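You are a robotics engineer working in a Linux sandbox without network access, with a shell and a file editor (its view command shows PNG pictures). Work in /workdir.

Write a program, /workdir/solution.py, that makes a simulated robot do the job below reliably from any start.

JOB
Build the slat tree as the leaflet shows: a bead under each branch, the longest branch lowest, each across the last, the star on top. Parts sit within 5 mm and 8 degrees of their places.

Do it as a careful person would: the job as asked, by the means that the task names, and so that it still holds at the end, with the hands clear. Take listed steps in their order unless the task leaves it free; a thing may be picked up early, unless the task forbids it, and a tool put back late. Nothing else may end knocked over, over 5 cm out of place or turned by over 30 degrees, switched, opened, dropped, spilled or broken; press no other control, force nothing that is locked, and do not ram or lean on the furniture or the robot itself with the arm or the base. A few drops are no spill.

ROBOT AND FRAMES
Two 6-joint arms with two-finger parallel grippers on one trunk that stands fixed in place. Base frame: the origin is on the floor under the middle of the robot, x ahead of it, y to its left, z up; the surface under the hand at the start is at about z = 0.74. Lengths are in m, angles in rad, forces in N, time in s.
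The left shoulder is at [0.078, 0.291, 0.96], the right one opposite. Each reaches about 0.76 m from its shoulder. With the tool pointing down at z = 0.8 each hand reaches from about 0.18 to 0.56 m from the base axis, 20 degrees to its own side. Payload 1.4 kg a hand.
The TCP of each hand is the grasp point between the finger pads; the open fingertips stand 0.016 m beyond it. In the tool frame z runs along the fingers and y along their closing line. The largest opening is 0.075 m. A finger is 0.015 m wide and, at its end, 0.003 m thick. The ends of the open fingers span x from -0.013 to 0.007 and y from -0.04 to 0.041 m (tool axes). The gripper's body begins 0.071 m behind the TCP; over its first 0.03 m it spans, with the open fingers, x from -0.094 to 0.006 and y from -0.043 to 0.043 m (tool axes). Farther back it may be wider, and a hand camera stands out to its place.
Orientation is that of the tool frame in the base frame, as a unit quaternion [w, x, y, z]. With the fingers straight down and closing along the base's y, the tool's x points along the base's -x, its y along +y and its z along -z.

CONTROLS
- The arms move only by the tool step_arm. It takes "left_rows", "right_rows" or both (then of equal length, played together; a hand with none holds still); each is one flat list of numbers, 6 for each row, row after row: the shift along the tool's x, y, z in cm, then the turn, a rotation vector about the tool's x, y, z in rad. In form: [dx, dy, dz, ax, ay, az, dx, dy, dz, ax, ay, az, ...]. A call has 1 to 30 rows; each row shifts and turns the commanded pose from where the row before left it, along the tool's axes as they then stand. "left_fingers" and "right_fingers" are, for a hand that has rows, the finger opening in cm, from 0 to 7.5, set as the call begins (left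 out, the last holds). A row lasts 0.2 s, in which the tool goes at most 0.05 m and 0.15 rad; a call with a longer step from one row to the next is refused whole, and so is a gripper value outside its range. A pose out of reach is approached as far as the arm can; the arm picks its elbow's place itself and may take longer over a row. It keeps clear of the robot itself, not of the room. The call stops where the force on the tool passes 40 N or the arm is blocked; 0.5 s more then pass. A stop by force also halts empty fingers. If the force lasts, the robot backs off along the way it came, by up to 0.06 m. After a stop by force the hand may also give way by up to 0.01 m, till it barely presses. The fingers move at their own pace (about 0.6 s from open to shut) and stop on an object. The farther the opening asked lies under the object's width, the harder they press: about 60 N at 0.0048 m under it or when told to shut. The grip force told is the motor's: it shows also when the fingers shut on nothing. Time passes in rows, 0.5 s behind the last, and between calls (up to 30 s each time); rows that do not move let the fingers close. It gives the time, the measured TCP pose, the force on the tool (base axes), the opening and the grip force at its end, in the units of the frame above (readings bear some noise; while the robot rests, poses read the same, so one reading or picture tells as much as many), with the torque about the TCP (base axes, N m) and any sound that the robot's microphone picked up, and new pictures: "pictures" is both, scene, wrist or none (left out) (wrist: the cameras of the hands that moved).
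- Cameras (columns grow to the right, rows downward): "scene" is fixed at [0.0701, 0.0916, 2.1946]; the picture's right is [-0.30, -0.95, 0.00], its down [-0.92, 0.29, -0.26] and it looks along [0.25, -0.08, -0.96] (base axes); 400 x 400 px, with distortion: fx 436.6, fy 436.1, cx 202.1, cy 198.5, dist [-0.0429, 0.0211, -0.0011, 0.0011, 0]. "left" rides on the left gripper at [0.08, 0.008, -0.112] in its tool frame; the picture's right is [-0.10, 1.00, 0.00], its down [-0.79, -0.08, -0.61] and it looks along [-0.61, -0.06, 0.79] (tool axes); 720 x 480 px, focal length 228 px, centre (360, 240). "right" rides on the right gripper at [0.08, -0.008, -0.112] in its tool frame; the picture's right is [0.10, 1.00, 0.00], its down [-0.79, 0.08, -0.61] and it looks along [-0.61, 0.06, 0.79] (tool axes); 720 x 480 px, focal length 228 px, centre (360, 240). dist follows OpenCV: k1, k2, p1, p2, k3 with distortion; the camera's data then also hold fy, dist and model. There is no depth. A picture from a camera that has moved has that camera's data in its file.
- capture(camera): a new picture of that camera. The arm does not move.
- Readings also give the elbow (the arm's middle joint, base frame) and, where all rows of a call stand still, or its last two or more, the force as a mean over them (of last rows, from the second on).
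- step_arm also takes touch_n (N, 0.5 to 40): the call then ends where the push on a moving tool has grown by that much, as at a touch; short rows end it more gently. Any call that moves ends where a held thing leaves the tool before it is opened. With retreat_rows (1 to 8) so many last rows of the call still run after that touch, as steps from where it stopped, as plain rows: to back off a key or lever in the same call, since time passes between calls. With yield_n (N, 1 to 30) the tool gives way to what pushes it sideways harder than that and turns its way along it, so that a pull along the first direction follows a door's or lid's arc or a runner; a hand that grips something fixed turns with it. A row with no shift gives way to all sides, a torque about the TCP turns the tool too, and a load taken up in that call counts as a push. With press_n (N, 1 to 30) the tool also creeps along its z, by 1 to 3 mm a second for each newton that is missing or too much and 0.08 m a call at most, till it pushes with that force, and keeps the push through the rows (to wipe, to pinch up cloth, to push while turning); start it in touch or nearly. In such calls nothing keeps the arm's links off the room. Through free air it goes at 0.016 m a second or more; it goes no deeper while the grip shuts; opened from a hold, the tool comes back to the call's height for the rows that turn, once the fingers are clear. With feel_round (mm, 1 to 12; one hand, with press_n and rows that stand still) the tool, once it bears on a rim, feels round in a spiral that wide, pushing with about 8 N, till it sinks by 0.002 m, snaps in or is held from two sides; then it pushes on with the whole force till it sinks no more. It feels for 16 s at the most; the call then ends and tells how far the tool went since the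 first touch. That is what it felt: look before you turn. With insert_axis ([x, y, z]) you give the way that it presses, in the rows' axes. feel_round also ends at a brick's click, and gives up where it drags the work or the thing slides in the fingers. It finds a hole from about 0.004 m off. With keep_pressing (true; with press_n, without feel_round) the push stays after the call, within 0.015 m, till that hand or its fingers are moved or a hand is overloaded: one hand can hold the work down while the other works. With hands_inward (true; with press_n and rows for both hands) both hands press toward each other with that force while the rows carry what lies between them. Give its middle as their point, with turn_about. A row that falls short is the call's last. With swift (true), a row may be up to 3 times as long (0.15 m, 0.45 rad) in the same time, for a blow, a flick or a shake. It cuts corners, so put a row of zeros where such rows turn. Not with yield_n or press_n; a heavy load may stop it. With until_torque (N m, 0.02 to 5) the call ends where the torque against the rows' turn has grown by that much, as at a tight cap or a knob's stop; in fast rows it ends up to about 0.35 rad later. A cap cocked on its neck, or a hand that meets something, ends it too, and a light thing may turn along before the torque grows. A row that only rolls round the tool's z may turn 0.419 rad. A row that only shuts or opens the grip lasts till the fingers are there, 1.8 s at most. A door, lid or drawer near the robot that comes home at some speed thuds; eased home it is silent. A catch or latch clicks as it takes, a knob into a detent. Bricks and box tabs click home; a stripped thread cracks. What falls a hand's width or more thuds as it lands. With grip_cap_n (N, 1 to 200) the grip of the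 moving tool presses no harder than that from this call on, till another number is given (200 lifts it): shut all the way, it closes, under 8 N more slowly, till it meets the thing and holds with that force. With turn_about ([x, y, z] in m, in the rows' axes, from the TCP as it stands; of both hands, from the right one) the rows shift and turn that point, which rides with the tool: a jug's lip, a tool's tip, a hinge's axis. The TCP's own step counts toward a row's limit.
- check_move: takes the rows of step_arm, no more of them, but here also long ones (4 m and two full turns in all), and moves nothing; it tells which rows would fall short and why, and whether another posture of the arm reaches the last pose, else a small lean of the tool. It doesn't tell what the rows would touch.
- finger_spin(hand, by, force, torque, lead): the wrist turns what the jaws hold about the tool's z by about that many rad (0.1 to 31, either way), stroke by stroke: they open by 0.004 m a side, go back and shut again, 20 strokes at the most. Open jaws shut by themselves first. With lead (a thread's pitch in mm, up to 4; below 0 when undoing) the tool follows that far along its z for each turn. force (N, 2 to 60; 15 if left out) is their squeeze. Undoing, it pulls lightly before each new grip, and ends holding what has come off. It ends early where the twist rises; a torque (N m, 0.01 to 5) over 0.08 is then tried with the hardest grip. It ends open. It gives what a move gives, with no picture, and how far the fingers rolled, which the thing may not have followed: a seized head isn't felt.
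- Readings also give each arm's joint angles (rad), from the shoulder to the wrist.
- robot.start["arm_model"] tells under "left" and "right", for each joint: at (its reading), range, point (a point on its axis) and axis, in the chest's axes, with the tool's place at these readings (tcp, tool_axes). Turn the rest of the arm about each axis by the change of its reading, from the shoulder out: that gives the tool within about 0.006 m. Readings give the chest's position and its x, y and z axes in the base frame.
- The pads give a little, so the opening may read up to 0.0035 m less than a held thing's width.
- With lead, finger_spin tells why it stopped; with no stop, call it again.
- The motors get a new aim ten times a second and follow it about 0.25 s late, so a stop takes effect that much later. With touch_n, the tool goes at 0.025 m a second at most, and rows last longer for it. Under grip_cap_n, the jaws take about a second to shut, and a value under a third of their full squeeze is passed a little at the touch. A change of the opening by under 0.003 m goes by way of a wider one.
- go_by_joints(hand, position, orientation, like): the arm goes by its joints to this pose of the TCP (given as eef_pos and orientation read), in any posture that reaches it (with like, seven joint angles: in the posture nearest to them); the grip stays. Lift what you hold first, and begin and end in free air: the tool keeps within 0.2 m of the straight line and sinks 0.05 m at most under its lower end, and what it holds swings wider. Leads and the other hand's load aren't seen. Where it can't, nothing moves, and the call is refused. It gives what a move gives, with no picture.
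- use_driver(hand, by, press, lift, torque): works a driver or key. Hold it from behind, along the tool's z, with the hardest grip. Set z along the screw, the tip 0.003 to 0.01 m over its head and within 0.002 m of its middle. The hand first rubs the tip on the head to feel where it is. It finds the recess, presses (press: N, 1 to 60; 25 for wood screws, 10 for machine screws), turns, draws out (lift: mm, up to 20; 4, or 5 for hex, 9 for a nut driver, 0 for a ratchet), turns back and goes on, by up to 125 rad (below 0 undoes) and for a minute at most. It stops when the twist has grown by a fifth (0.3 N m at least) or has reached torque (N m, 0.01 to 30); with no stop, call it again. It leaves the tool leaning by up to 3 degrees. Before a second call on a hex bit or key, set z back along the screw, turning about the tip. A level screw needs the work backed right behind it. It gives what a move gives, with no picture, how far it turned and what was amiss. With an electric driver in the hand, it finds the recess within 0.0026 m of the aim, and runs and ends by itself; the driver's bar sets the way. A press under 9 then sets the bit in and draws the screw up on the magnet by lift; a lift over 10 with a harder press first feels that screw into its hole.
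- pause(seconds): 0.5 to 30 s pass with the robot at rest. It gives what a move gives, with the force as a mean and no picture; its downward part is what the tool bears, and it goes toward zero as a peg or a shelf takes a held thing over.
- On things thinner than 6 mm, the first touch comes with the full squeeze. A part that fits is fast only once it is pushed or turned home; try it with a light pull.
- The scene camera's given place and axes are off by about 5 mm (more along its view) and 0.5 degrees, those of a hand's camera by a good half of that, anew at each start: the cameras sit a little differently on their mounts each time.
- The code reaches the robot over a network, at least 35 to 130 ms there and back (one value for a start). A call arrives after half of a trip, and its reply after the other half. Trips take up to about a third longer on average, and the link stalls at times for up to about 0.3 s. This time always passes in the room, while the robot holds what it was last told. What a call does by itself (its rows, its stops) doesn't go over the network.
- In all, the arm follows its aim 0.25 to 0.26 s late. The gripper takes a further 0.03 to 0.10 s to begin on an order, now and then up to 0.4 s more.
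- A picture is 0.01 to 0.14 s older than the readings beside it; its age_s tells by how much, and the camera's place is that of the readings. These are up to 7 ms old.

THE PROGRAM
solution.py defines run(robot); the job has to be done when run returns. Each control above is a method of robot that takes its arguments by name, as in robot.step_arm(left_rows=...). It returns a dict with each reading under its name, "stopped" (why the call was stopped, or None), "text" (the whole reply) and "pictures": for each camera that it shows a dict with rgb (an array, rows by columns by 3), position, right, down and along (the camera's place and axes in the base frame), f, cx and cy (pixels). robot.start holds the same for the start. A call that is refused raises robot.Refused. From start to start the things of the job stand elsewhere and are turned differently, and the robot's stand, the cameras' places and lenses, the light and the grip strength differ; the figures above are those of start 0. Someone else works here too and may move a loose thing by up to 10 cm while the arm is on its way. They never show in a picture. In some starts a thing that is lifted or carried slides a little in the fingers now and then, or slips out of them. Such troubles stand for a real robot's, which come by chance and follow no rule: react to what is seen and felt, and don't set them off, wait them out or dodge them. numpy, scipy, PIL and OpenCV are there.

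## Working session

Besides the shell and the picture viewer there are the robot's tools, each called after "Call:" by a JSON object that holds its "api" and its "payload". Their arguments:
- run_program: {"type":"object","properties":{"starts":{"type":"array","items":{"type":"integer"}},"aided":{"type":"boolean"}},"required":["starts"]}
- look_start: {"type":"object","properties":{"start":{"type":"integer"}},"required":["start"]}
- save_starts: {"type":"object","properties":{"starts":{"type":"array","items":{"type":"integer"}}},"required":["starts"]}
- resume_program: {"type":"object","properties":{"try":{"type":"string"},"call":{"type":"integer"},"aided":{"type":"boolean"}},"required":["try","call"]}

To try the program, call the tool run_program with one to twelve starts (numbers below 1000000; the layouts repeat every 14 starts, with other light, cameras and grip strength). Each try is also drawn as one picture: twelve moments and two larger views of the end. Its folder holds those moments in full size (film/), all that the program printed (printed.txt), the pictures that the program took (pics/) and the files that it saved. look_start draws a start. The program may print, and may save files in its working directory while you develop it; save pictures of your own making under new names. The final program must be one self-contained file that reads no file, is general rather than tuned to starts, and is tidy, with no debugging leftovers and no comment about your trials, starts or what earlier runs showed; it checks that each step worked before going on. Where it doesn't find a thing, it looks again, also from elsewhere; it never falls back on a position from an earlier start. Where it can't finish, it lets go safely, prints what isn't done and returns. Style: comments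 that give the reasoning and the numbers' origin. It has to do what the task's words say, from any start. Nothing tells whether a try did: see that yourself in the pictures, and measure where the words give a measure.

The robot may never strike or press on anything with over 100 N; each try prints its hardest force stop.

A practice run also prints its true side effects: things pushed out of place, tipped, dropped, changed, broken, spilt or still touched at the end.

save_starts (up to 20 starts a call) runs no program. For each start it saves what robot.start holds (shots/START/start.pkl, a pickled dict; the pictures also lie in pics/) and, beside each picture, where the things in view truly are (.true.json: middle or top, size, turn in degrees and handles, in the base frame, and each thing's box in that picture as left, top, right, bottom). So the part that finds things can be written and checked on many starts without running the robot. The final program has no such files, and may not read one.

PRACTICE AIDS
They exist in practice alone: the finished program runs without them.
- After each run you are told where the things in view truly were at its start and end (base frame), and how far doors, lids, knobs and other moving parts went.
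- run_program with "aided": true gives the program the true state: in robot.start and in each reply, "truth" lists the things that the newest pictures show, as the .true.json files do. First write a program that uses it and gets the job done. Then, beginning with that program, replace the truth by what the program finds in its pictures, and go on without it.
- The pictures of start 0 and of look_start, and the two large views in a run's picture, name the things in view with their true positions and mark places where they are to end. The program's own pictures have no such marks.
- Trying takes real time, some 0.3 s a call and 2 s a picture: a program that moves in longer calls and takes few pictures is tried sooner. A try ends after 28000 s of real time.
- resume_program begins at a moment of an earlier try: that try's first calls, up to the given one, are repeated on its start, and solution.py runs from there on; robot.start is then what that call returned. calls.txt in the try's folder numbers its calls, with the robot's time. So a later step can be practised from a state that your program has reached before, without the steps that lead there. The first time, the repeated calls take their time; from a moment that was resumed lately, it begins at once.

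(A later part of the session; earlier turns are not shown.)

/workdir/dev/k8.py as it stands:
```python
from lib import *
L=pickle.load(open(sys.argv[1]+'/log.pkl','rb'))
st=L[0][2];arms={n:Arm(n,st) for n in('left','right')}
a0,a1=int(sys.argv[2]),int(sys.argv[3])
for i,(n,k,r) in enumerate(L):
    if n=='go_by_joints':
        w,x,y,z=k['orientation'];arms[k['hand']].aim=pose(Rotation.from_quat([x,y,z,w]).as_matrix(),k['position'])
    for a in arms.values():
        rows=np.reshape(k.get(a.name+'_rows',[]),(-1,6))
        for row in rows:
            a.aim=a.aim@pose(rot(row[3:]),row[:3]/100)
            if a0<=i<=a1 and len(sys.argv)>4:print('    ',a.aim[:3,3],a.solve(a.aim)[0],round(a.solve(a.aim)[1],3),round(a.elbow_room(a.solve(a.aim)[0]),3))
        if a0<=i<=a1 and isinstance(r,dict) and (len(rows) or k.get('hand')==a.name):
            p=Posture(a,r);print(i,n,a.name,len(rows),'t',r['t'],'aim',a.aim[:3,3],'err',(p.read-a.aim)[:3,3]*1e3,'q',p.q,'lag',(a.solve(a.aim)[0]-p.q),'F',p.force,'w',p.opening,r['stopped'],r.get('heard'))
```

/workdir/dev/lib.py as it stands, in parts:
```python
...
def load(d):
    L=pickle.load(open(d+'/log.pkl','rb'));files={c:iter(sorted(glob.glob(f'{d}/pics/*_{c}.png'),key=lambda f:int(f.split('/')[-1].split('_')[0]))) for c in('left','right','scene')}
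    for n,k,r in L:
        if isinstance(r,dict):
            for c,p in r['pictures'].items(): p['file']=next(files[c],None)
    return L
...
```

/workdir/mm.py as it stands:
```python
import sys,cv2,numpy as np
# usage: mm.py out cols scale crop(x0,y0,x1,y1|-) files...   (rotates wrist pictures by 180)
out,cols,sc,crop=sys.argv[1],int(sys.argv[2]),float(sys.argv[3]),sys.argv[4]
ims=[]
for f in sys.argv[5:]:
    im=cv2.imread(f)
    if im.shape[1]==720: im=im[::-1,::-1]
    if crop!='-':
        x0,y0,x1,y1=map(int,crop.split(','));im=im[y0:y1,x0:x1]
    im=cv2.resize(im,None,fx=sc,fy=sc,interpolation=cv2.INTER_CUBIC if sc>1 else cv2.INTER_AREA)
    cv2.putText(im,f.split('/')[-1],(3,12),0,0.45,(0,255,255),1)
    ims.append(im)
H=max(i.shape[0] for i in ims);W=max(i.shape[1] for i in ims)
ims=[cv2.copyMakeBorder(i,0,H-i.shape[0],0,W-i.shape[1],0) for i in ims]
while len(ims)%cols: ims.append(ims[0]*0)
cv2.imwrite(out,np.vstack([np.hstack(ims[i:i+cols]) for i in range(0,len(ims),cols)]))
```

View /tmp/m.png

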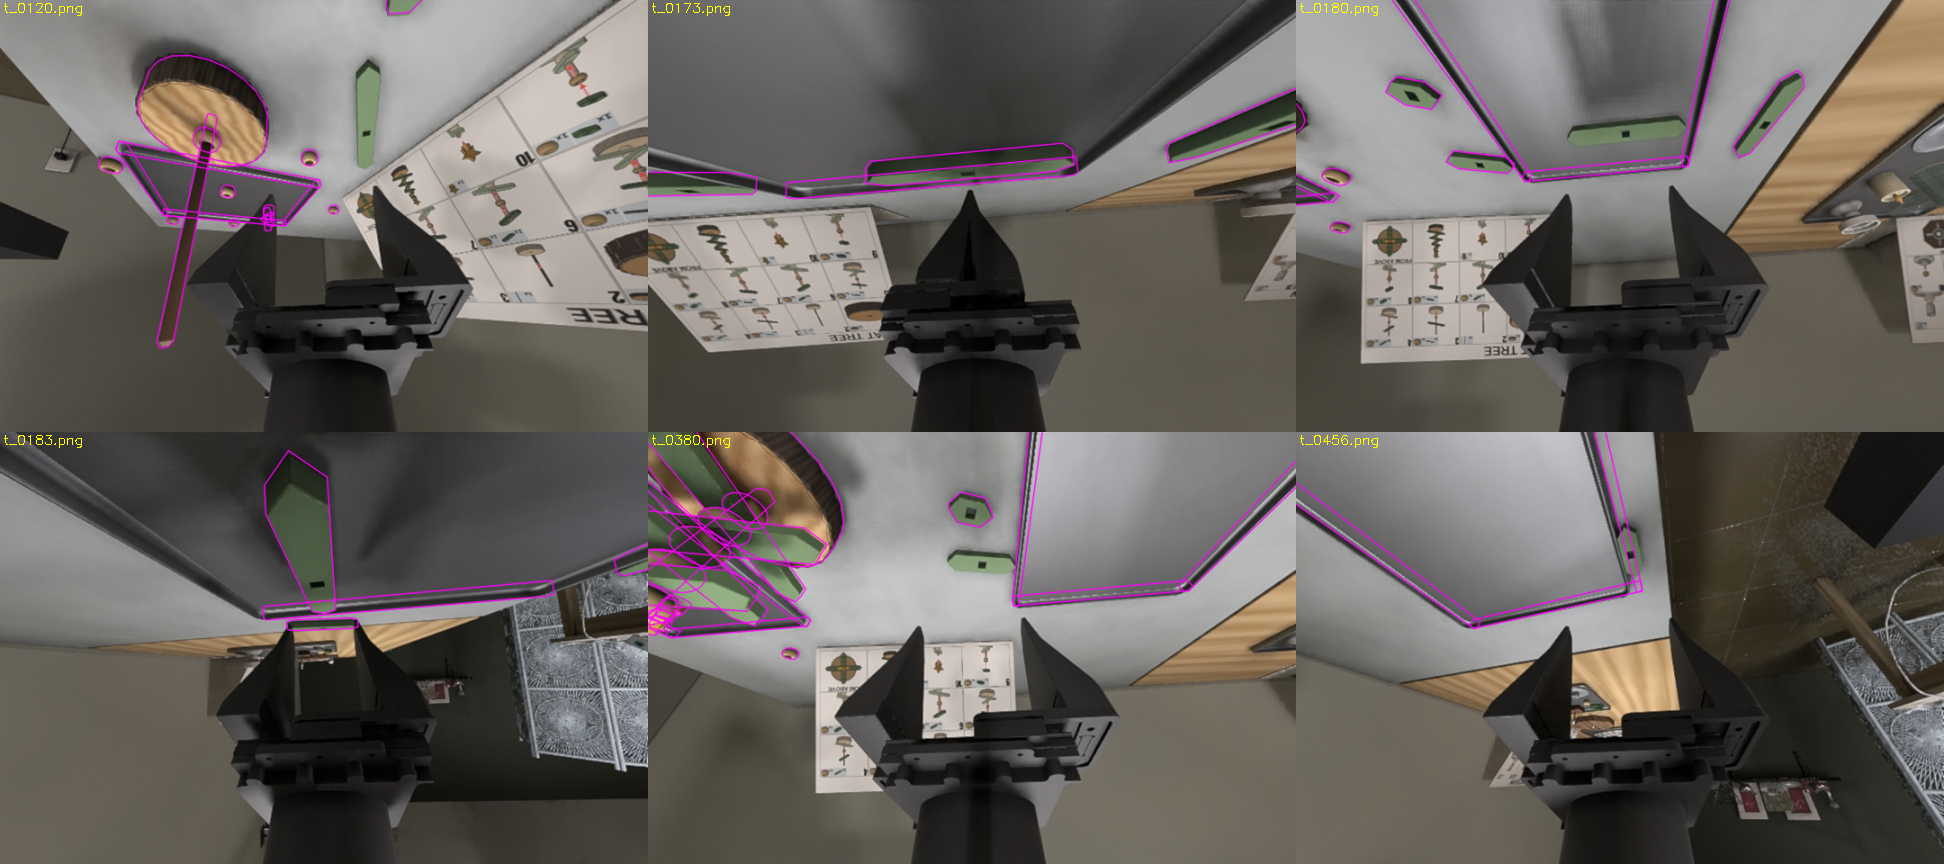

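```bash
cd /workdir/runs; for s in 19 15 18 25; do echo == $s; grep -B2 -A1 "HEARD\|MISHAP\|pulled" 017_start$s/log.txt | grep -v "search\|^--" | cut -c1-250; done; python3 - <<'E'
import json,glob
for f in glob.glob('/workdir/shots/*/pics/*.true.json')+glob.glob('/workdir/shots/*/*.true.json'):
    j=json.load(open(f));j=j if isinstance(j,list) else j.get('things',j)
    for t in j:
        if 'tray' in t['name']:print(t);raise SystemExit
E
```

```text
== 19
[72 24s] take bead left 52.0 1.3899
[77 24s] before bead 0.00/61 d[84.3 -0.9 -0.3] tilt 0.0/0 yaw 94.3/54 z0.748
[77 24s] MISHAP the bead is no longer where it was
[80 24s] sighted bead 0.8788 True [521.56   2.92 748.62] 117.4075 [0. 0. 1.]
[163 43s] push 158 mm branch left
[166 44s] before branch 0.20/67 d[-21.6 -10.2   0.2] tilt 0.0/0 yaw 98.7/-83 z0.746
[166 44s] MISHAP the 158 mm branch is no longer where it was
[169 44s] sighted 158 mm branch 0.9242 True [767.04 394.87 746.11] 96.2337 [0. 0. 1.]
[169 52s] MISHAP no hand gets at the 158 mm branch
[171 52s] sighted 158 mm branch 0.9147 True [766.57 397.51 746.43] 96.6488 [0. 0. 1.]
[171 60s] MISHAP no hand gets at the 158 mm branch
[173 60s] sighted 158 mm branch 0.9132 True [767.14 397.44 746.43] 96.7086 [0. 0. 1.]
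[173 68s] MISHAP no hand gets at the 158 mm branch
[175 68s] sighted 158 mm branch 0.9183 True [766.7  396.74 746.33] 96.5963 [0. 0. 1.]
[175 76s] MISHAP no hand gets at the 158 mm branch
== 15
[163 42s] tree stand 0.72/155 d[-0.1  1.7  0.2] tilt 0.1/0 yaw 142.8/-128 z0.758 | trunk 0.83/251 d[-0.5  0.7  0.9] tilt 1.6/2 yaw 52.6/-38 z0.866 | bead 0.85/46 d[-0.6  1.2  0.4] tilt 3.0/4 yaw 96.8/-125 z0.993
[163 42s] off -0.012 [ 3.47 -4.63 12.1 ] [ 2.65 -3.74 -0.85] [ 0.3 -0.2  5. ]
[164 42s] MISHAP the bead did not go on
[165 42s] held bead 0.90/35 d[1.6 1.8 0.4] tilt 1.9/1 yaw 97.2/-125 z1.019
[188 45s] settle [-1.15 -0.26  0.13]
[189 45s] tip down [1.49 0.5  1.86] [-12.6  -1.9   3.9]
[190 45s] pulled [5.39 1.94 4.47] [ 7.7  2.1 -2.4] goal [647.79 301.58 746.07] 117.2927
[194 45s] sighted 158 mm branch 0.9094 True [651.82 307.25 745.94] 106.8372 [0. 0. 1.]
[201 47s] settle [ 1.77 -0.39  1.07]
[203 47s] tip down [-0.76  0.09  1.17] [-7.1  0.3  3.3]
[204 47s] pulled [ 1.84 -1.55  3.25] [-12.2  -0.7   3.4] goal [704.69 341.91 745.94] 106.8372
[208 47s] sighted 158 mm branch 0.9614 True [676.23 323.61 745.46] 132.7485 [0. 0. 1.]
[432 76s] settle [-0.19 -1.62  0.07]
[433 76s] tip down [ 2.26 -0.89  3.05] [-4.5  1.   5.3]
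[434 76s] pulled [ 6.91 -1.33  4.54] [ 7.4 -0.7 -2.2] goal [578.55 161.   746.14] 70.7322
[438 76s] sighted 92 mm branch 0.9387 True [586.84 160.06 746.18] 72.3955 [0. 0. 1.]
[502 84s] held bead 0.02/40 d[  6.4 -11.1 125.9] tilt 1.7/0 yaw -164.5/96 z0.895
[502 84s] in hand 27 [ 0.03 -0.23 -0.  ] [ 0.01  0.   -0.01]
[502 84s] MISHAP the bead can't be seen in the fingers
[503 84s] held bead 0.00/40 d[  6.5 -10.9 125.9] tilt 1.8/0 yaw -164.5/96 z0.895
[503 84s] in hand 27 [ 0.1 -0.7 -0. ] [ 0.02  0.01 -0.02]
[503 84s] MISHAP the bead has slipped out
[507 84s] sighted bead 0.7155 False [ 390.63 -255.65  756.63] -161.0375 [-0.  1.  0.]
== 18
[53 22s] settle [ 0.45  1.06 -0.11]
[54 22s] width 0.0003 0.027
[56 22s] MISHAP the fingers missed the bead
[60 22s] sighted bead 0.8642 True [538.26 -53.15 748.07] 67.5358 [0. 0. 1.]
[60 27s] take bead right 47.0 1.2143
[63 27s] before bead 0.00/64 d[-0.7 61.9  0.1] tilt 0.0/0 yaw 67.5/172 z0.748
[63 27s] MISHAP the bead is no longer where it was
[66 28s] sighted bead 0.8668 True [ 538.72 -112.44  747.6 ] 66.8512 [0. 0. 1.]
[112 46s] settle [0.8  0.13 0.02]
[113 46s] tip down [0.3  0.76 2.88] [0.1 0.2 4.2]
[114 46s] pulled [8.52 0.47 5.82] [ 6.5  1.2 -3.8] goal [593.06 271.37 746.28] 100.5419
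[118 46s] sighted 180 mm branch 0.9636 True [602.97 272.41 745.6 ] 99.8682 [0. 0. 1.]
== 25
[113 32s] settle [-1.83 -2.92 -0.59]
[114 32s] settle [-2.13 -2.72 -0.54]
[117 32s] MISHAP stopped in row 1 (right hand): the force on the tool passed its limit at 40 N (the readings are from after the stop); the commanded pose is now the measured one
[117 32s] take 180 mm branch right 42.0 1.1021
[324 54s] settle [ 1.23  0.94 -0.32]
[325 54s] tip down [2.24 0.87 3.55] [-2.7 -1.2  4.6]
[326 54s] pulled [ 4.29 -1.28  3.94] [-4.7 -5.4  3. ] goal [527.99 -76.08 746.23] 6.8991
[331 55s] sighted 92 mm branch 0.9078 True [534.2  -77.47 744.17] 6.8993 [0. 0. 1.]
[474 71s] settle [ 0.71  1.02 -0.81]
[475 71s] tip down [-0.8   0.88  1.53] [-0.8  0.5  4.4]
[477 71s] pulled [-0.43  4.44  0.82] [-2.3  2.8  4.1] goal [212.05 131.69 746.02] 103.7299
[481 71s] sighted 48 mm branch 0.8938 True [213.36 139.73 745.  ] 102.7092 [0. 0. 1.]
[490 73s] settle [-0.8  -0.77 -1.14]
[491 73s] tip down [-1.29 -1.11  3.43] [-3.9 -6.3  6.9]
[492 73s] pulled [-1.43  3.    3.95] [4.7 6.1 0.9] goal [221.83  34.   745.  ] 102.7092
[498 74s] sighted 48 mm branch 0.9599 True [221.98  38.58 745.27] 111.4348 [0. 0. 1.]
[506 77s] settle [ 1.37 -0.56 -0.36]
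[507 77s] tip down [-1.67 -0.27  3.44] [3.4 1.1 6. ]
[508 77s] pulled [-1.74  6.53  3.81] [ 3.7  6.3 -0.3] goal [232.94  10.65 745.27] 111.4348
[514 77s] sighted 48 mm branch 0.9497 True [228.88  19.93 745.33] 108.4698 [0. 0. 1.]
[522 80s] settle [ 0.91  0.02 -0.65]
[523 80s] tip down [-0.49 -0.24  3.69] [ 0.3 -1.4  5.7]
[524 80s] pulled [-3.17  0.68  4.25] [-6.8 -2.3  4.3] goal [262.09  15.21 745.33] 108.4698
[530 81s] sighted 48 mm branch 0.9677 True [255.37  19.31 745.17] 103.5872 [0. 0. 1.]
```

```bash
cd /workdir/dev; python3 k8.py ../runs/017_start19 163 167; echo; python3 k8.py ../runs/017_start25 108 122; echo; awk -F'[[ ]' '$2>=484 && $2<=560' ../runs/017_start15/log.txt | grep -v " tree " | cut -c1-200; python3 k8.py ../runs/017_start15 497 503; python3 ../mm.py /tmp/m.png 4 0.6 - ../runs/017_start19/show_0166* ../runs/017_start25/show_01{0[89],1,2[0-2]}* ../runs/017_start15/show_0{499,50[0-7]}*
```

```text
163 step_arm left 1 t 353.9 aim [0.421 0.12  1.029] err [ 2.431  0.656 -0.863] q [ 0.245  0.397  1.231  1.376  0.792 -1.457] lag [-0.001 -0.007  0.009  0.001 -0.011 -0.006] F [-4.4 -1.  -1.5] w 0.0749 None None
163 step_arm right 1 t 353.9 aim [ 0.378 -0.02   0.9  ] err [0.93  2.567 0.756] q [0.87  0.262 1.979 0.271 2.079 0.524] lag [ 0.    -0.002  0.005  0.006  0.009  0.008] F [ 4.8  5.4 -1. ] w 0.0391 None None
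164 step_arm left 18 t 363.5 aim [0.74  0.463 0.796] err [ 3.641 -1.418  3.838] q [-0.273  1.273  0.895  0.024  1.152 -1.377] lag [ 0.001 -0.01   0.034 -0.022  0.017  0.005] F [-14.1  -4.1   6.1] w 0.0749 None None
165 step_arm left 4 t 365.5 aim [0.74  0.463 0.796] err [ 0.841 -0.118 -0.862] q [-0.273  1.272  0.91   0.019  1.166 -1.375] lag [ 0.    -0.009  0.02  -0.017  0.003  0.003] F [-10.2  -2.3   2.6] w 0.0004 None None
166 step_arm left 1 t 366.3 aim [0.74  0.463 0.796] err [ 0.941 -0.118 -0.862] q [-0.273  1.272  0.909  0.02   1.166 -1.375] lag [ 0.    -0.01   0.021 -0.018  0.003  0.003] F [-10.3  -2.2   2. ] w 0.0004 None None
167 step_arm left 15 t 370.0 aim [0.578 0.382 0.996] err [ 3.488 -0.121 -1.984] q [-0.169  0.605  1.065  0.833  1.493 -0.136] lag [ 0.    -0.005 -0.004  0.018  0.008  0.013] F [10.2  3.1  3.3] w 0.0004 None None

108 step_arm right 7 t 271.7 aim [ 0.334 -0.099  0.792] err [-3.082 -0.846 -0.188] q [ 0.732  0.243  2.57  -0.342  1.857  0.37 ] lag [ 0.001  0.008 -0.003 -0.016  0.011 -0.004] F [-0.8  1.1  4.1] w 0.046 None None
109 step_arm right 4 t 273.3 aim [ 0.334 -0.099  0.792] err [-2.282 -1.246 -0.388] q [ 0.731  0.245  2.574 -0.354  1.86   0.369] lag [ 0.002  0.006 -0.007 -0.004  0.008 -0.002] F [-2.   0.   4.3] w 0.0383 None None
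110 step_arm right 1 t 274.2 aim [ 0.334 -0.099  0.792] err [-2.282 -1.346 -0.388] q [ 0.731  0.244  2.575 -0.354  1.86   0.369] lag [ 0.002  0.006 -0.007 -0.003  0.008 -0.002] F [-1.5  0.7  3.6] w 0.0383 None None
111 step_arm right 9 t 276.7 aim [ 0.348 -0.093  0.757] err [-1.463 -3.472  0.395] q [ 0.705  0.436  2.528 -0.496  1.85   0.358] lag [ 0.     0.008 -0.004 -0.015 -0.011 -0.006] F [-2.9 -1.1 10.7] w 0.0378 None None
112 step_arm right 2 t 277.7 aim [ 0.351 -0.089  0.758] err [-4.084 -6.401 -1.02 ] q [ 0.707  0.436  2.518 -0.479  1.85   0.355] lag [ 0.001  0.011 -0.009 -0.025 -0.01   0.003] F [-10.2  -8.5  13.7] w 0.0377 None None
113 step_arm right 3 t 279.0 aim [ 0.351 -0.089  0.758] err [-3.762 -7.    -0.638] q [ 0.706  0.436  2.513 -0.47   1.848  0.353] lag [ 0.003  0.013 -0.007 -0.029 -0.007  0.015] F [-13.1  -7.1  17.7] w 0.0377 None None
114 step_arm right 3 t 280.2 aim [ 0.351 -0.088  0.757] err [-3.91  -7.698 -0.357] q [ 0.707  0.436  2.51  -0.464  1.85   0.355] lag [ 0.003  0.015 -0.009 -0.03  -0.008  0.019] F [-8.8 -7.  19.3] w 0.0377 None None
115 step_arm right 3 t 281.5 aim [ 0.352 -0.087  0.758] err [-5.107 -8.478 -0.52 ] q [ 0.71   0.436  2.503 -0.449  1.854  0.355] lag [ 0.001  0.017 -0.009 -0.039 -0.011  0.02 ] F [-9.4 -6.7 18.6] w 0.0377 None None
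116 step_arm right 4 t 282.4 aim [ 0.352 -0.087  0.758] err [-3.807 -3.478 -0.02 ] q [ 0.712  0.441  2.499 -0.466  1.842  0.361] lag [-0.001  0.012 -0.006 -0.023  0.     0.014] F [ 0.8 -0.3 -3.4] w 0.0271 stopped in row 1 (right hand): the force on the tool passed its limit at 40 N (the readings are from after the stop); the commanded pose is now the measured one None
117 go_by_joints right 0 t 283.2 aim [ 0.348 -0.09   0.758] err [ 0.  -0.3 -0.2] q [ 0.711  0.442  2.5   -0.467  1.842  0.362] lag [ 0.001 -0.001 -0.001  0.001 -0.    -0.001] F [ 0.6  0.7 -0.2] w 0.0271 None None
118 step_arm right 3 t 284.6 aim [ 0.335 -0.095  0.793] err [1.382 3.406 1.025] q [ 0.743  0.26   2.532 -0.324  1.872  0.39 ] lag [-0.004 -0.004  0.007  0.005  0.004  0.006] F [ 4.7  1.3 -3.5] w 0.0271 None None
119 step_arm right 4 t 286.7 aim [ 0.335 -0.095  0.793] err [0.882 2.206 0.025] q [ 0.742  0.261  2.532 -0.32   1.872  0.389] lag [-0.002 -0.005  0.007  0.001  0.003  0.006] F [ 1.1 -0.6 -0.5] w 0.0383 None None
120 step_arm right 1 t 287.6 aim [ 0.335 -0.095  0.793] err [0.882 2.206 0.025] q [ 0.742  0.261  2.532 -0.32   1.872  0.389] lag [-0.002 -0.005  0.007  0.001  0.003  0.006] F [0.7 1.  0. ] w 0.0383 None None
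121 step_arm right 9 t 290.2 aim [ 0.353 -0.083  0.758] err [-1.32  -2.    -0.271] q [ 0.731  0.457  2.48  -0.462  1.879  0.396] lag [-0.001  0.003 -0.002 -0.009 -0.004  0.006] F [-1.5 -1.6  4.7] w 0.0383 None None
122 step_arm right 2 t 291.5 aim [ 0.352 -0.082  0.761] err [-0.698 -2.39  -2.27 ] q [ 0.729  0.454  2.481 -0.467  1.87   0.394] lag [ 0.001 -0.006  0.001 -0.006 -0.007 -0.001] F [ 2.6  2.3 -3.9] w 0.0383 None None

[484 82s] down 0.0 [ 0.2  -1.99  0.01] [-1.4  0.1  3.9]
[487 83s] take bead right 42.0 0.6213
[490 83s] before bead 0.71/52 d[ 0.8  0.7 -0.1] tilt 0.0/0 yaw 89.0/-122 z0.752
[491 83s] settle [1.33 2.06 1.32]
[492 83s] settle [1.48 1.67 0.1 ]
[493 83s] settle [ 0.41  0.7  -0.33]
[494 83s] width 0.0266 0.027
[496 83s] held bead 0.67/54 d[-2.2  8.9  2.6] tilt 3.7/0 yaw 88.9/-99 z0.788
[496 83s] in hand 5 [-0.88 -0.35 -1.29] [-1.95  3.12  1.75]
[496 83s] mount bead 0.1088
[502 84s] held bead 0.02/40 d[  6.4 -11.1 125.9] tilt 1.7/0 yaw -164.5/96 z0.895
[502 84s] in hand 27 [ 0.03 -0.23 -0.  ] [ 0.01  0.   -0.01]
[502 84s] MISHAP the bead can't be seen in the fingers
[503 84s] held bead 0.00/40 d[  6.5 -10.9 125.9] tilt 1.8/0 yaw -164.5/96 z0.895
[503 84s] in hand 27 [ 0.1 -0.7 -0. ] [ 0.02  0.01 -0.02]
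[503 84s] MISHAP the bead has slipped out
[507 84s] sighted bead 0.7155 False [ 390.63 -255.65  756.63] -161.0375 [-0.  1.  0.]
[507 84s] sighted bead 0.6201 False [ 708.7  -173.54  753.5 ] 153.8331 [0. 1. 0.]
[507 84s] search 
[512 85s] sighted bead 0.6803 False [743.09  77.32 753.5 ] -144.2733 [0. 1. 0.]
[512 85s] sighted bead 0.6069 False [184.97 232.64 754.29] 146.6896 [-0.  1.  0.]
[512 85s] search 
[514 85s] sighted bead 0.8992 True [ 400.63 -257.05  749.5 ] 23.9729 [0. 0. 1.]
[514 85s] search 
[514 86s] take bead right 47.0 0.5047
[517 86s] before bead 0.71/60 d[ 3.1 10.2 -1.9] tilt 0.0/180 yaw 24.0/134 z0.752
[518 86s] settle [1.65 0.99 3.  ]
[519 86s] settle [0.78 1.   1.85]
[520 86s] settle [ 0.46 -0.24  0.85]
[521 86s] width 0.0238 0.027
[523 86s] held bead 0.87/37 d[2.6 6.4 0.2] tilt 1.5/180 yaw 23.5/136 z0.785
[523 86s] in hand 1 [ 2.03  0.36 -2.18] [ 0.75  0.71 -0.82]
[523 86s] mount bead 0.1492
[527 87s] off 0.02 [ 1.82 -9.34  7.63] [ 3.39 -1.71 -1.1 ] [-4.3 -3.9 -2.6]
[529 87s] off 0.007 [ 5.57 -3.28  6.72] [-1.94  1.07 -1.09] [-5.6 -4.4 -3.4]
[531 87s] off 0.007 [ 1.87 -2.42  1.8 ] [ 0.71  0.99 -0.54] [5.2 5.7 2.9]
[533 87s] off 0.007 [ 1.84 -1.12  2.58] [ 1.16 -1.35 -0.99] [5.3 4.1 2.1]
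[535 87s] off 0.007 [ 0.5  -0.39  2.26] [-0.33  1.17 -0.81] [-5.1 -3.1 -1.1]
[537 88s] off -0.012 [-0.22  0.48  1.89] [ 3.26  0.07 -0.55] [2.6 1.9 2.2]
[538 88s] down 0.0 [ 6.66  7.25 11.88] [-4.1 -3.5  4.1]
[541 89s] take 70 mm branch left 0.0 1.5416
[544 89s] before branch 0.90/114 d[ 0.1  0.8 -0.1] tilt 0.0/0 yaw 122.8/123 z0.75
[545 89s] settle [ 0.9  -1.82 -0.16]
[546 89s] settle [ 0.73 -0.44 -1.11]
[547 89s] width 0.0232 0.024
[549 89s] held branch 0.87/120 d[-0.1  0.8  0.2] tilt 0.4/0 yaw 122.5/123 z0.793
[549 89s] in hand 1 [ 0.62 -0.47 -0.2 ] [0.12 0.16 0.13]
[549 90s] put 70 mm branch 1.0213
[552 90s] held branch 0.93/119 d[ 0.6 -1.  -1.3] tilt 0.7/1 yaw -109.8/-110 z0.788
[552 90s] in hand 1 [-0.5  -0.05  1.18] [-0.27 -0.82 -0.06]
[555 90s] take 70 mm branch right 42.0 0.7374
[560 90s] before branch 0.91/71 d[1.4 6.5 0.3] tilt 0.0/0 yaw -110.5/-110 z0.746
497 step_arm left 10 t 1038.4 aim [0.226 0.066 1.128] err [-0.688 -6.03  -0.731] q [ 1.221 -0.319  1.672  1.087  2.179  0.645] lag [-0.008 -0.01   0.001  0.016  0.005  0.01 ] F [ 2.1  1.1 -2.5] w 0.0358 None None
498 step_arm left 4 t 1040.5 aim [0.226 0.066 1.128] err [-0.788 -5.43  -1.231] q [ 1.221 -0.317  1.67   1.092  2.18   0.647] lag [-0.008 -0.012  0.002  0.011  0.004  0.008] F [ 0.6 -0.2 -0.6] w 0.0747 None None
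499 step_arm right 25 t 1046.3 aim [ 0.331 -0.011  1.084] err [ 7.618 -2.265  5.6  ] q [ 0.799 -0.128  1.747  0.626  1.71   0.574] lag [ 0.017 -0.004  0.015  0.005 -0.005 -0.013] F [ 1.7  0.6 -1.9] w 0.0001 None None
500 step_arm right 9 t 1048.7 aim [0.386 0.025 1.037] err [ 2.449 -3.587  5.506] q [0.834 0.14  1.627 0.531 1.803 0.264] lag [ 0.014  0.007  0.011 -0.014  0.011 -0.014] F [-4.3 -5.3 -2.9] w 0.0001 None None
501 step_arm left 1 t 1049.4 aim [0.226 0.066 1.128] err [-0.788 -5.53  -1.231] q [ 1.221 -0.317  1.67   1.092  2.18   0.647] lag [-0.008 -0.012  0.003  0.011  0.004  0.008] F [ 0.5 -0.2  0.2] w 0.0747 None None
501 step_arm right 1 t 1049.4 aim [0.386 0.025 1.037] err [ 2.649 -3.587  5.806] q [0.833 0.141 1.625 0.532 1.803 0.264] lag [ 0.015  0.007  0.013 -0.015  0.011 -0.014] F [-3.6 -4.4 -3.1] w 0.0001 None None
502 step_arm right 1 t 1050.5 aim [0.386 0.025 1.037] err [ 2.749 -3.587  5.906] q [0.833 0.141 1.624 0.533 1.803 0.264] lag [ 0.015  0.006  0.014 -0.015  0.012 -0.013] F [-2.7 -5.2 -2.3] w 0.0001 None None
503 step_arm right 1 t 1051.5 aim [0.386 0.025 1.037] err [ 2.749 -3.487  5.906] q [0.834 0.139 1.628 0.528 1.804 0.263] lag [ 0.014  0.008  0.011 -0.011  0.01  -0.013] F [-3.5 -4.9 -2.3] w 0.0001 None None[ WARN:0@0.010] global loadsave.cpp:275 findDecoder imread_('../runs/017_start25/show_010[89]*'): can't open/read file: check file path/integrity
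Traceback (most recent call last):
  File "/workdir/dev/../mm.py", line 7, in <module>
    if im.shape[1]==720: im=im[::-1,::-1]
       ^^^^^^^^
AttributeError: 'NoneType' object has no attribute 'shape'
```

View /tmp/m.png

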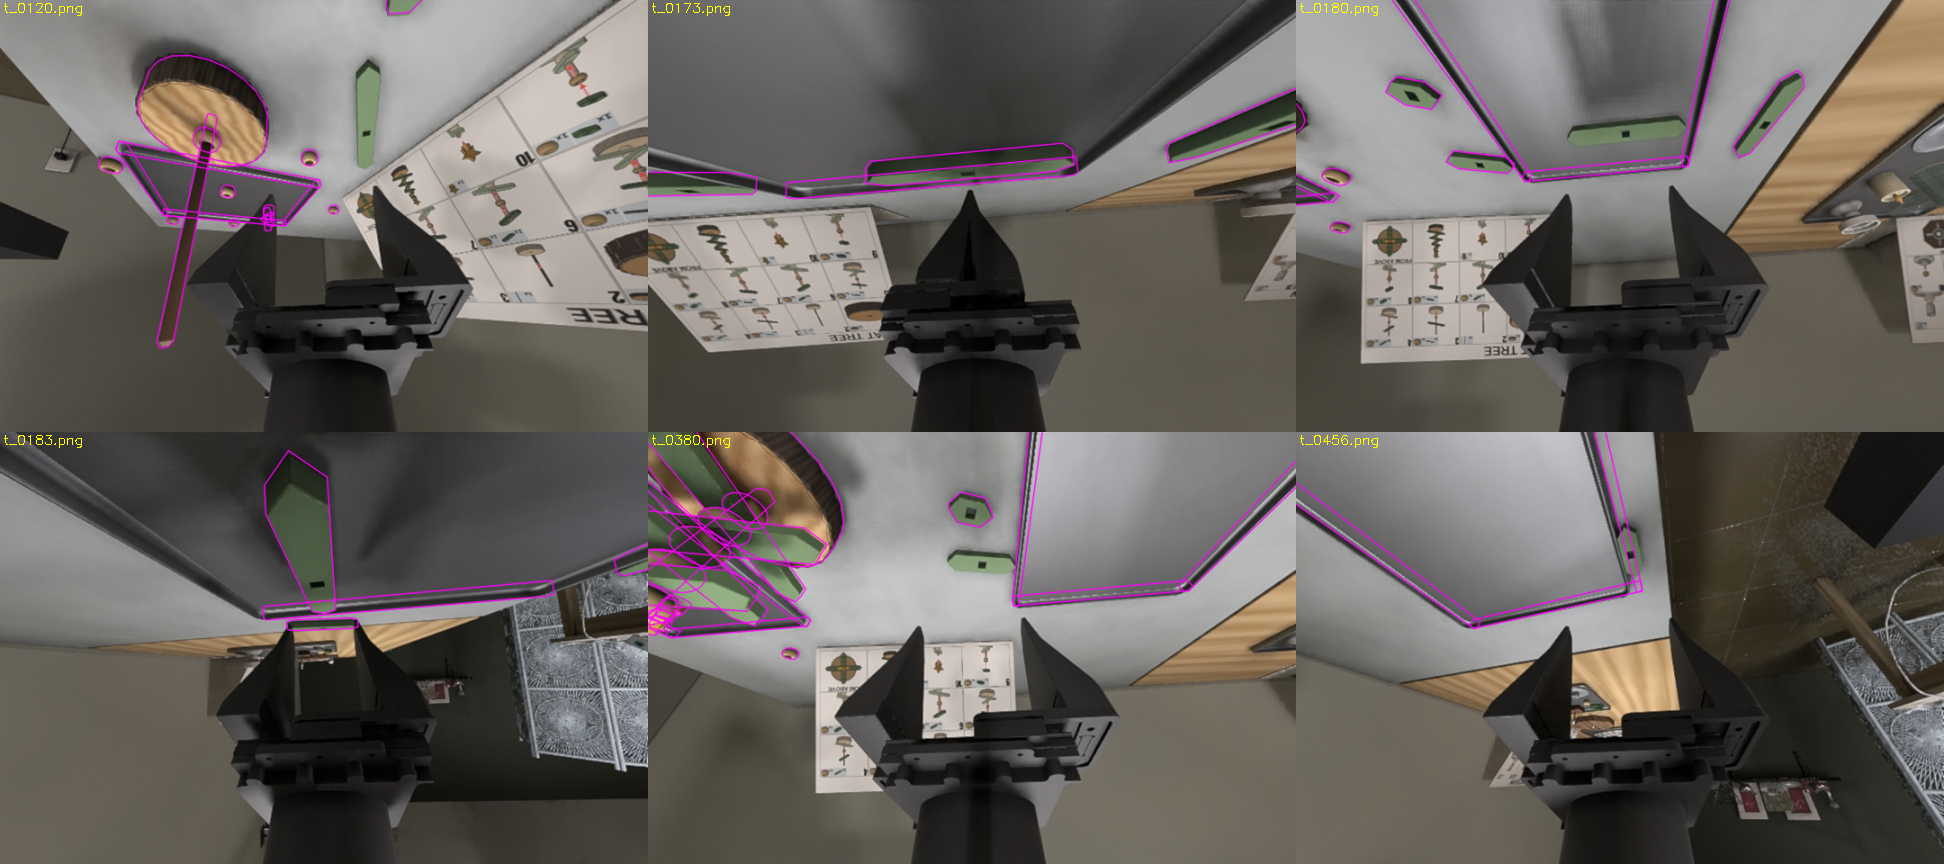

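```bash
cd /workdir/dev; shopt -s nullglob; python3 ../mm.py /tmp/m.png 4 0.7 - ../runs/017_start19/show_0166* ../runs/017_start25/show_01{0[89],1,2[0-2]}* ../runs/017_start15/show_0{490,496,50[7],51[4]}*; python3 k8.py ../runs/017_start15 488 695 | grep right | awk 'NR<14 || NR%5==0' | cut -c1-200; awk -F'[[ ]' '$2>=555' ../runs/017_start15/log.txt | grep "take\|before" | cut -c1-120
```

```text
488 step_arm right 29 t 1019.0 aim [ 0.322 -0.28   0.796] err [0.264 2.286 1.597] q [0.37  0.265 2.39  0.547 2.272 1.795] lag [ 0.008  0.009  0.01  -0.015  0.026  0.005] F [1.  0.6 1.7] w 0.0749 None 
489 step_arm right 4 t 1020.6 aim [ 0.322 -0.28   0.796] err [0.864 2.586 0.997] q [0.375 0.27  2.39  0.543 2.279 1.805] lag [ 0.003  0.004  0.009 -0.011  0.019 -0.005] F [-3.4 -3.3  1.9] w 0.0488 Non
490 step_arm right 1 t 1021.4 aim [ 0.322 -0.28   0.796] err [0.964 2.586 0.997] q [0.373 0.271 2.388 0.546 2.277 1.808] lag [ 0.004  0.003  0.011 -0.014  0.021 -0.008] F [-3.2 -3.   2. ] w 0.0488 Non
491 step_arm right 9 t 1023.8 aim [ 0.327 -0.298  0.761] err [1.888 3.141 2.164] q [0.307 0.381 2.436 0.331 2.286 1.72 ] lag [ 0.002  0.009  0.012 -0.023  0.02  -0.025] F [ 0.  -0.8  3.2] w 0.0488 Non
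492 step_arm right 3 t 1025.0 aim [ 0.326 -0.298  0.761] err [2.691 3.092 1.717] q [0.305 0.384 2.44  0.321 2.286 1.719] lag [ 0.003  0.006  0.013 -0.02   0.02  -0.029] F [-2.8 -0.9  2.9] w 0.0488 Non
493 step_arm right 3 t 1026.2 aim [ 0.326 -0.299  0.761] err [2.422 2.906 1.364] q [0.302 0.384 2.444 0.319 2.285 1.716] lag [ 0.004  0.004  0.015 -0.023  0.02  -0.029] F [-0.8 -1.4  2.3] w 0.0488 Non
494 step_arm right 4 t 1032.4 aim [ 0.326 -0.299  0.761] err [1.822 1.906 1.264] q [0.303 0.384 2.447 0.314 2.291 1.71 ] lag [ 0.003  0.004  0.011 -0.018  0.014 -0.023] F [1.5 2.2 0.7] w 0.0266 None N
495 step_arm right 9 t 1034.8 aim [ 0.322 -0.28   0.797] err [0.098 0.168 1.072] q [0.367 0.268 2.381 0.567 2.276 1.795] lag [ 0.007 -0.002  0.014 -0.022  0.012 -0.   ] F [ 0.7 -1.7 -5.6] w 0.0267 Non
496 step_arm right 1 t 1035.5 aim [ 0.322 -0.28   0.797] err [-0.702  1.068  1.172] q [0.373 0.269 2.38  0.574 2.278 1.805] lag [ 0.001 -0.003  0.015 -0.028  0.01  -0.01 ] F [ 0.6 -1.7 -4.9] w 0.0267 
499 step_arm right 25 t 1046.3 aim [ 0.331 -0.011  1.084] err [ 7.618 -2.265  5.6  ] q [ 0.799 -0.128  1.747  0.626  1.71   0.574] lag [ 0.017 -0.004  0.015  0.005 -0.005 -0.013] F [ 1.7  0.6 -1.9] w 
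500 step_arm right 9 t 1048.7 aim [0.386 0.025 1.037] err [ 2.449 -3.587  5.506] q [0.834 0.14  1.627 0.531 1.803 0.264] lag [ 0.014  0.007  0.011 -0.014  0.011 -0.014] F [-4.3 -5.3 -2.9] w 0.0001 Non
501 step_arm right 1 t 1049.4 aim [0.386 0.025 1.037] err [ 2.649 -3.587  5.806] q [0.833 0.141 1.625 0.532 1.803 0.264] lag [ 0.015  0.007  0.013 -0.015  0.011 -0.014] F [-3.6 -4.4 -3.1] w 0.0001 Non
502 step_arm right 1 t 1050.5 aim [0.386 0.025 1.037] err [ 2.749 -3.587  5.906] q [0.833 0.141 1.624 0.533 1.803 0.264] lag [ 0.015  0.006  0.014 -0.015  0.012 -0.013] F [-2.7 -5.2 -2.3] w 0.0001 Non
504 step_arm right 17 t 1056.1 aim [ 0.297 -0.425  0.985] err [-0.447 -1.867 -0.341] q [-0.507 -0.138  1.928  1.054  1.44  -0.433] lag [ 0.013  0.005 -0.007  0.01   0.006 -0.014] F [ 5.3 -1.5  2. ] w 
514 step_arm right 1 t 1081.3 aim [ 0.129 -0.504  0.921] err [-1.041  3.841 -1.698] q [-1.287 -0.424  2.404  0.792  1.389 -0.502] lag [ 0.014  0.003 -0.006 -0.01   0.019  0.004] F [ 2.3 -3.4  1.7] w 0
519 step_arm right 3 t 1092.7 aim [ 0.386 -0.262  0.761] err [2.825 1.68  4.754] q [-0.161  0.47   2.368  0.01   0.764 -1.206] lag [ 0.002  0.012 -0.007  0.022  0.017 -0.032] F [-2.2  1.8  3. ] w 0.04
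525 step_arm right 20 t 1107.2 aim [ 0.347 -0.018  1.099] err [ 4.503 -2.084  4.515] q [ 0.576 -0.142  1.806  0.473  1.02  -0.304] lag [0.016 0.002 0.002 0.015 0.015 0.001] F [ 1.   0.2 -3.1] w 0.0238
530 step_arm right 6 t 1115.2 aim [0.387 0.037 1.024] err [ 4.586 -6.222  2.758] q [ 0.702  0.129  1.748  0.35   1.293 -0.174] lag [ 0.013  0.005  0.007 -0.014 -0.011 -0.001] F [6.2 5.  1.6] w 0.0238 
535 step_arm right 1 t 1120.7 aim [0.383 0.037 1.018] err [ 6.49  -3.366  8.573] q [ 0.716  0.131  1.747  0.348  1.314 -0.174] lag [ 0.012  0.013  0.001  0.015 -0.009 -0.01 ] F [-5.1 -3.1 -1.1] w 0.02
540 step_arm right 9 t 1132.0 aim [0.373 0.012 0.986] err [ 7.088 -1.339  7.251] q [ 0.697  0.023  2.044  0.086  1.323 -0.191] lag [ 0.012  0.004  0.008  0.015 -0.008 -0.019] F [4.7 4.8 0. ] w 0.039 N
560 step_arm right 1 t 1177.8 aim [0.308 0.17  0.806] err [10.924  2.285 11.905] q [ 1.036  0.697  1.746 -0.123  1.441 -0.074] lag [ 0.013  0.013  0.015 -0.001 -0.01  -0.013] F [0.7 1.5 1.6] w 0.0463 
565 step_arm right 4 t 1185.9 aim [0.305 0.192 0.766] err [10.491  1.993  9.363] q [ 1.065  0.851  1.661 -0.188  1.465 -0.051] lag [ 0.014  0.009  0.017 -0.006 -0.006 -0.006] F [-0.2 -2.8  1.5] w 0.02
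572 step_arm right 19 t 1207.1 aim [0.299 0.117 1.076] err [ 6.946 -2.723  3.012] q [ 0.916  0.008  1.939 -0.071  1.192 -0.106] lag [ 0.012 -0.001  0.013 -0.01  -0.01  -0.009] F [2.6 5.6 1.7] w 0.023 
577 step_arm right 3 t 1216.9 aim [0.375 0.015 1.017] err [ 4.681 -3.026  5.223] q [ 0.683  0.128  1.699  0.516  1.27  -0.205] lag [0.016 0.005 0.006 0.002 0.012 0.002] F [4.2 2.  1.8] w 0.023 None No
582 step_arm right 4 t 1225.8 aim [0.378 0.018 0.958] err [ 4.43  -3.358  5.945] q [ 0.689  0.172  1.878  0.296  1.284 -0.215] lag [ 0.011  0.009  0.008 -0.006 -0.006 -0.008] F [1.2 1.2 2.6] w 0.0364 
599 step_arm right 8 t 1260.1 aim [ 0.369 -0.076  1.102] err [ 2.814 -6.934  3.409] q [ 0.376  0.002  1.51   0.967  0.85  -0.734] lag [ 0.022  0.008  0.002 -0.002  0.002 -0.011] F [-4.2 -2.  -2.7] w 0
616 step_arm right 1 t 1309.0 aim [ 0.369 -0.076  1.102] err [ 3.814 -4.934  5.209] q [ 0.381  0.006  1.501  0.965  0.852 -0.735] lag [ 0.017  0.004  0.011 -0.001  0.001 -0.01 ] F [1.  0.8 1.3] w 0.07
637 step_arm right 1 t 1344.7 aim [ 0.368 -0.077  1.1  ] err [ 2.065 -4.278  4.566] q [ 0.385 -0.004  1.519  0.963  0.858 -0.734] lag [ 0.019  0.003  0.009 -0.007  0.016  0.003] F [ 3.2 -0.5  2. ] w 0
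647 step_arm right 1 t 1357.6 aim [ 0.368 -0.077  1.1  ] err [ 1.965 -4.278  4.766] q [ 0.386 -0.005  1.519  0.964  0.86  -0.734] lag [ 0.018  0.004  0.01  -0.007  0.013  0.003] F [ 2.7 -0.5  1.5] w 0
655 step_arm right 11 t 1373.8 aim [ 0.603 -0.016  0.793] err [ 5.072 -2.822  9.397] q [ 0.425  0.946  1.464 -0.246  1.361 -0.104] lag [ 0.009  0.012  0.016 -0.021  0.002 -0.014] F [-0.9 -0.6  3.4] w 
660 step_arm right 1 t 1381.4 aim [ 0.574 -0.035  0.833] err [ 4.119 -4.211  0.958] q [ 0.409  0.767  1.658 -0.248  1.341 -0.116] lag [ 0.01  -0.005  0.021 -0.024 -0.005 -0.021] F [ 7.1  3.1 -3. ] w 0
665 step_arm right 4 t 1391.6 aim [ 0.494 -0.189  0.786] err [ 3.246 -2.859  2.792] q [ 0.015  0.698  1.861  0.182  0.701 -1.102] lag [ 0.006  0.007 -0.002  0.013 -0.004 -0.012] F [-4.7 -0.4  2.9] w 0
670 step_arm right 1 t 1402.8 aim [ 0.465 -0.167  0.842] err [ 1.641 -2.521  2.518] q [ 0.448  0.333  2.211 -0.139  2.072  0.603] lag [ 0.011  0.005  0.012 -0.023  0.009 -0.003] F [-3.7 -3.3  1.6] w 0
675 step_arm right 10 t 1412.0 aim [ 0.461 -0.176  0.841] err [4.869 0.726 3.424] q [ 0.433  0.322  2.234 -0.166  2.064  0.59 ] lag [ 0.007 -0.     0.011  0.003  0.011 -0.   ] F [ 5.7  1.8 -2.2] w 0.0
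682 step_arm right 6 t 1426.1 aim [0.387 0.025 1.053] err [ 3.822 -3.577  3.458] q [ 0.694  0.123  1.616  0.516  1.315 -0.155] lag [ 0.016 -0.003  0.017 -0.015  0.007 -0.017] F [4.6 3.3 3.3] w 0.054 N
687 step_arm right 1 t 1431.3 aim [0.378 0.028 1.046] err [ 6.192 -2.14   6.552] q [ 0.71   0.117  1.637  0.502  1.316 -0.155] lag [ 0.013  0.006  0.004  0.015 -0.002 -0.015] F [-5.  -4.2 -4.9] w 0.05
692 step_arm right 9 t 1441.0 aim [ 0.368 -0.005  1.058] err [ 7.451 -1.94   5.719] q [ 0.655 -0.006  1.74   0.501  1.282 -0.174] lag [ 0.015 -0.     0.008  0.016 -0.003 -0.016] F [3.5 3.9 0.7] w 0.06
[555 90s] take 70 mm branch right 42.0 0.7374
[560 90s] before branch 0.91/71 d[1.4 6.5 0.3] tilt 0.0/0 yaw -110.5/-110 z0.746
[584 95s] take bead left 47.0 0.6579
[590 96s] before bead 0.86/64 d[-0.7 -2.1  0.1] tilt 0.0/0 yaw 98.9/-49 z0.748
[616 101s] take 48 mm branch left 47.0 0.5071
[621 101s] before branch 0.94/64 d[ 0.4  1.1 -0.1] tilt 0.0/0 yaw 123.9/-56 z0.746
[651 105s] take star right 52.0 1.4627
[654 105s] before star 0.66/82
[666 105s] take star right 47.0 0.883
[670 106s] before star 0.72/110
```

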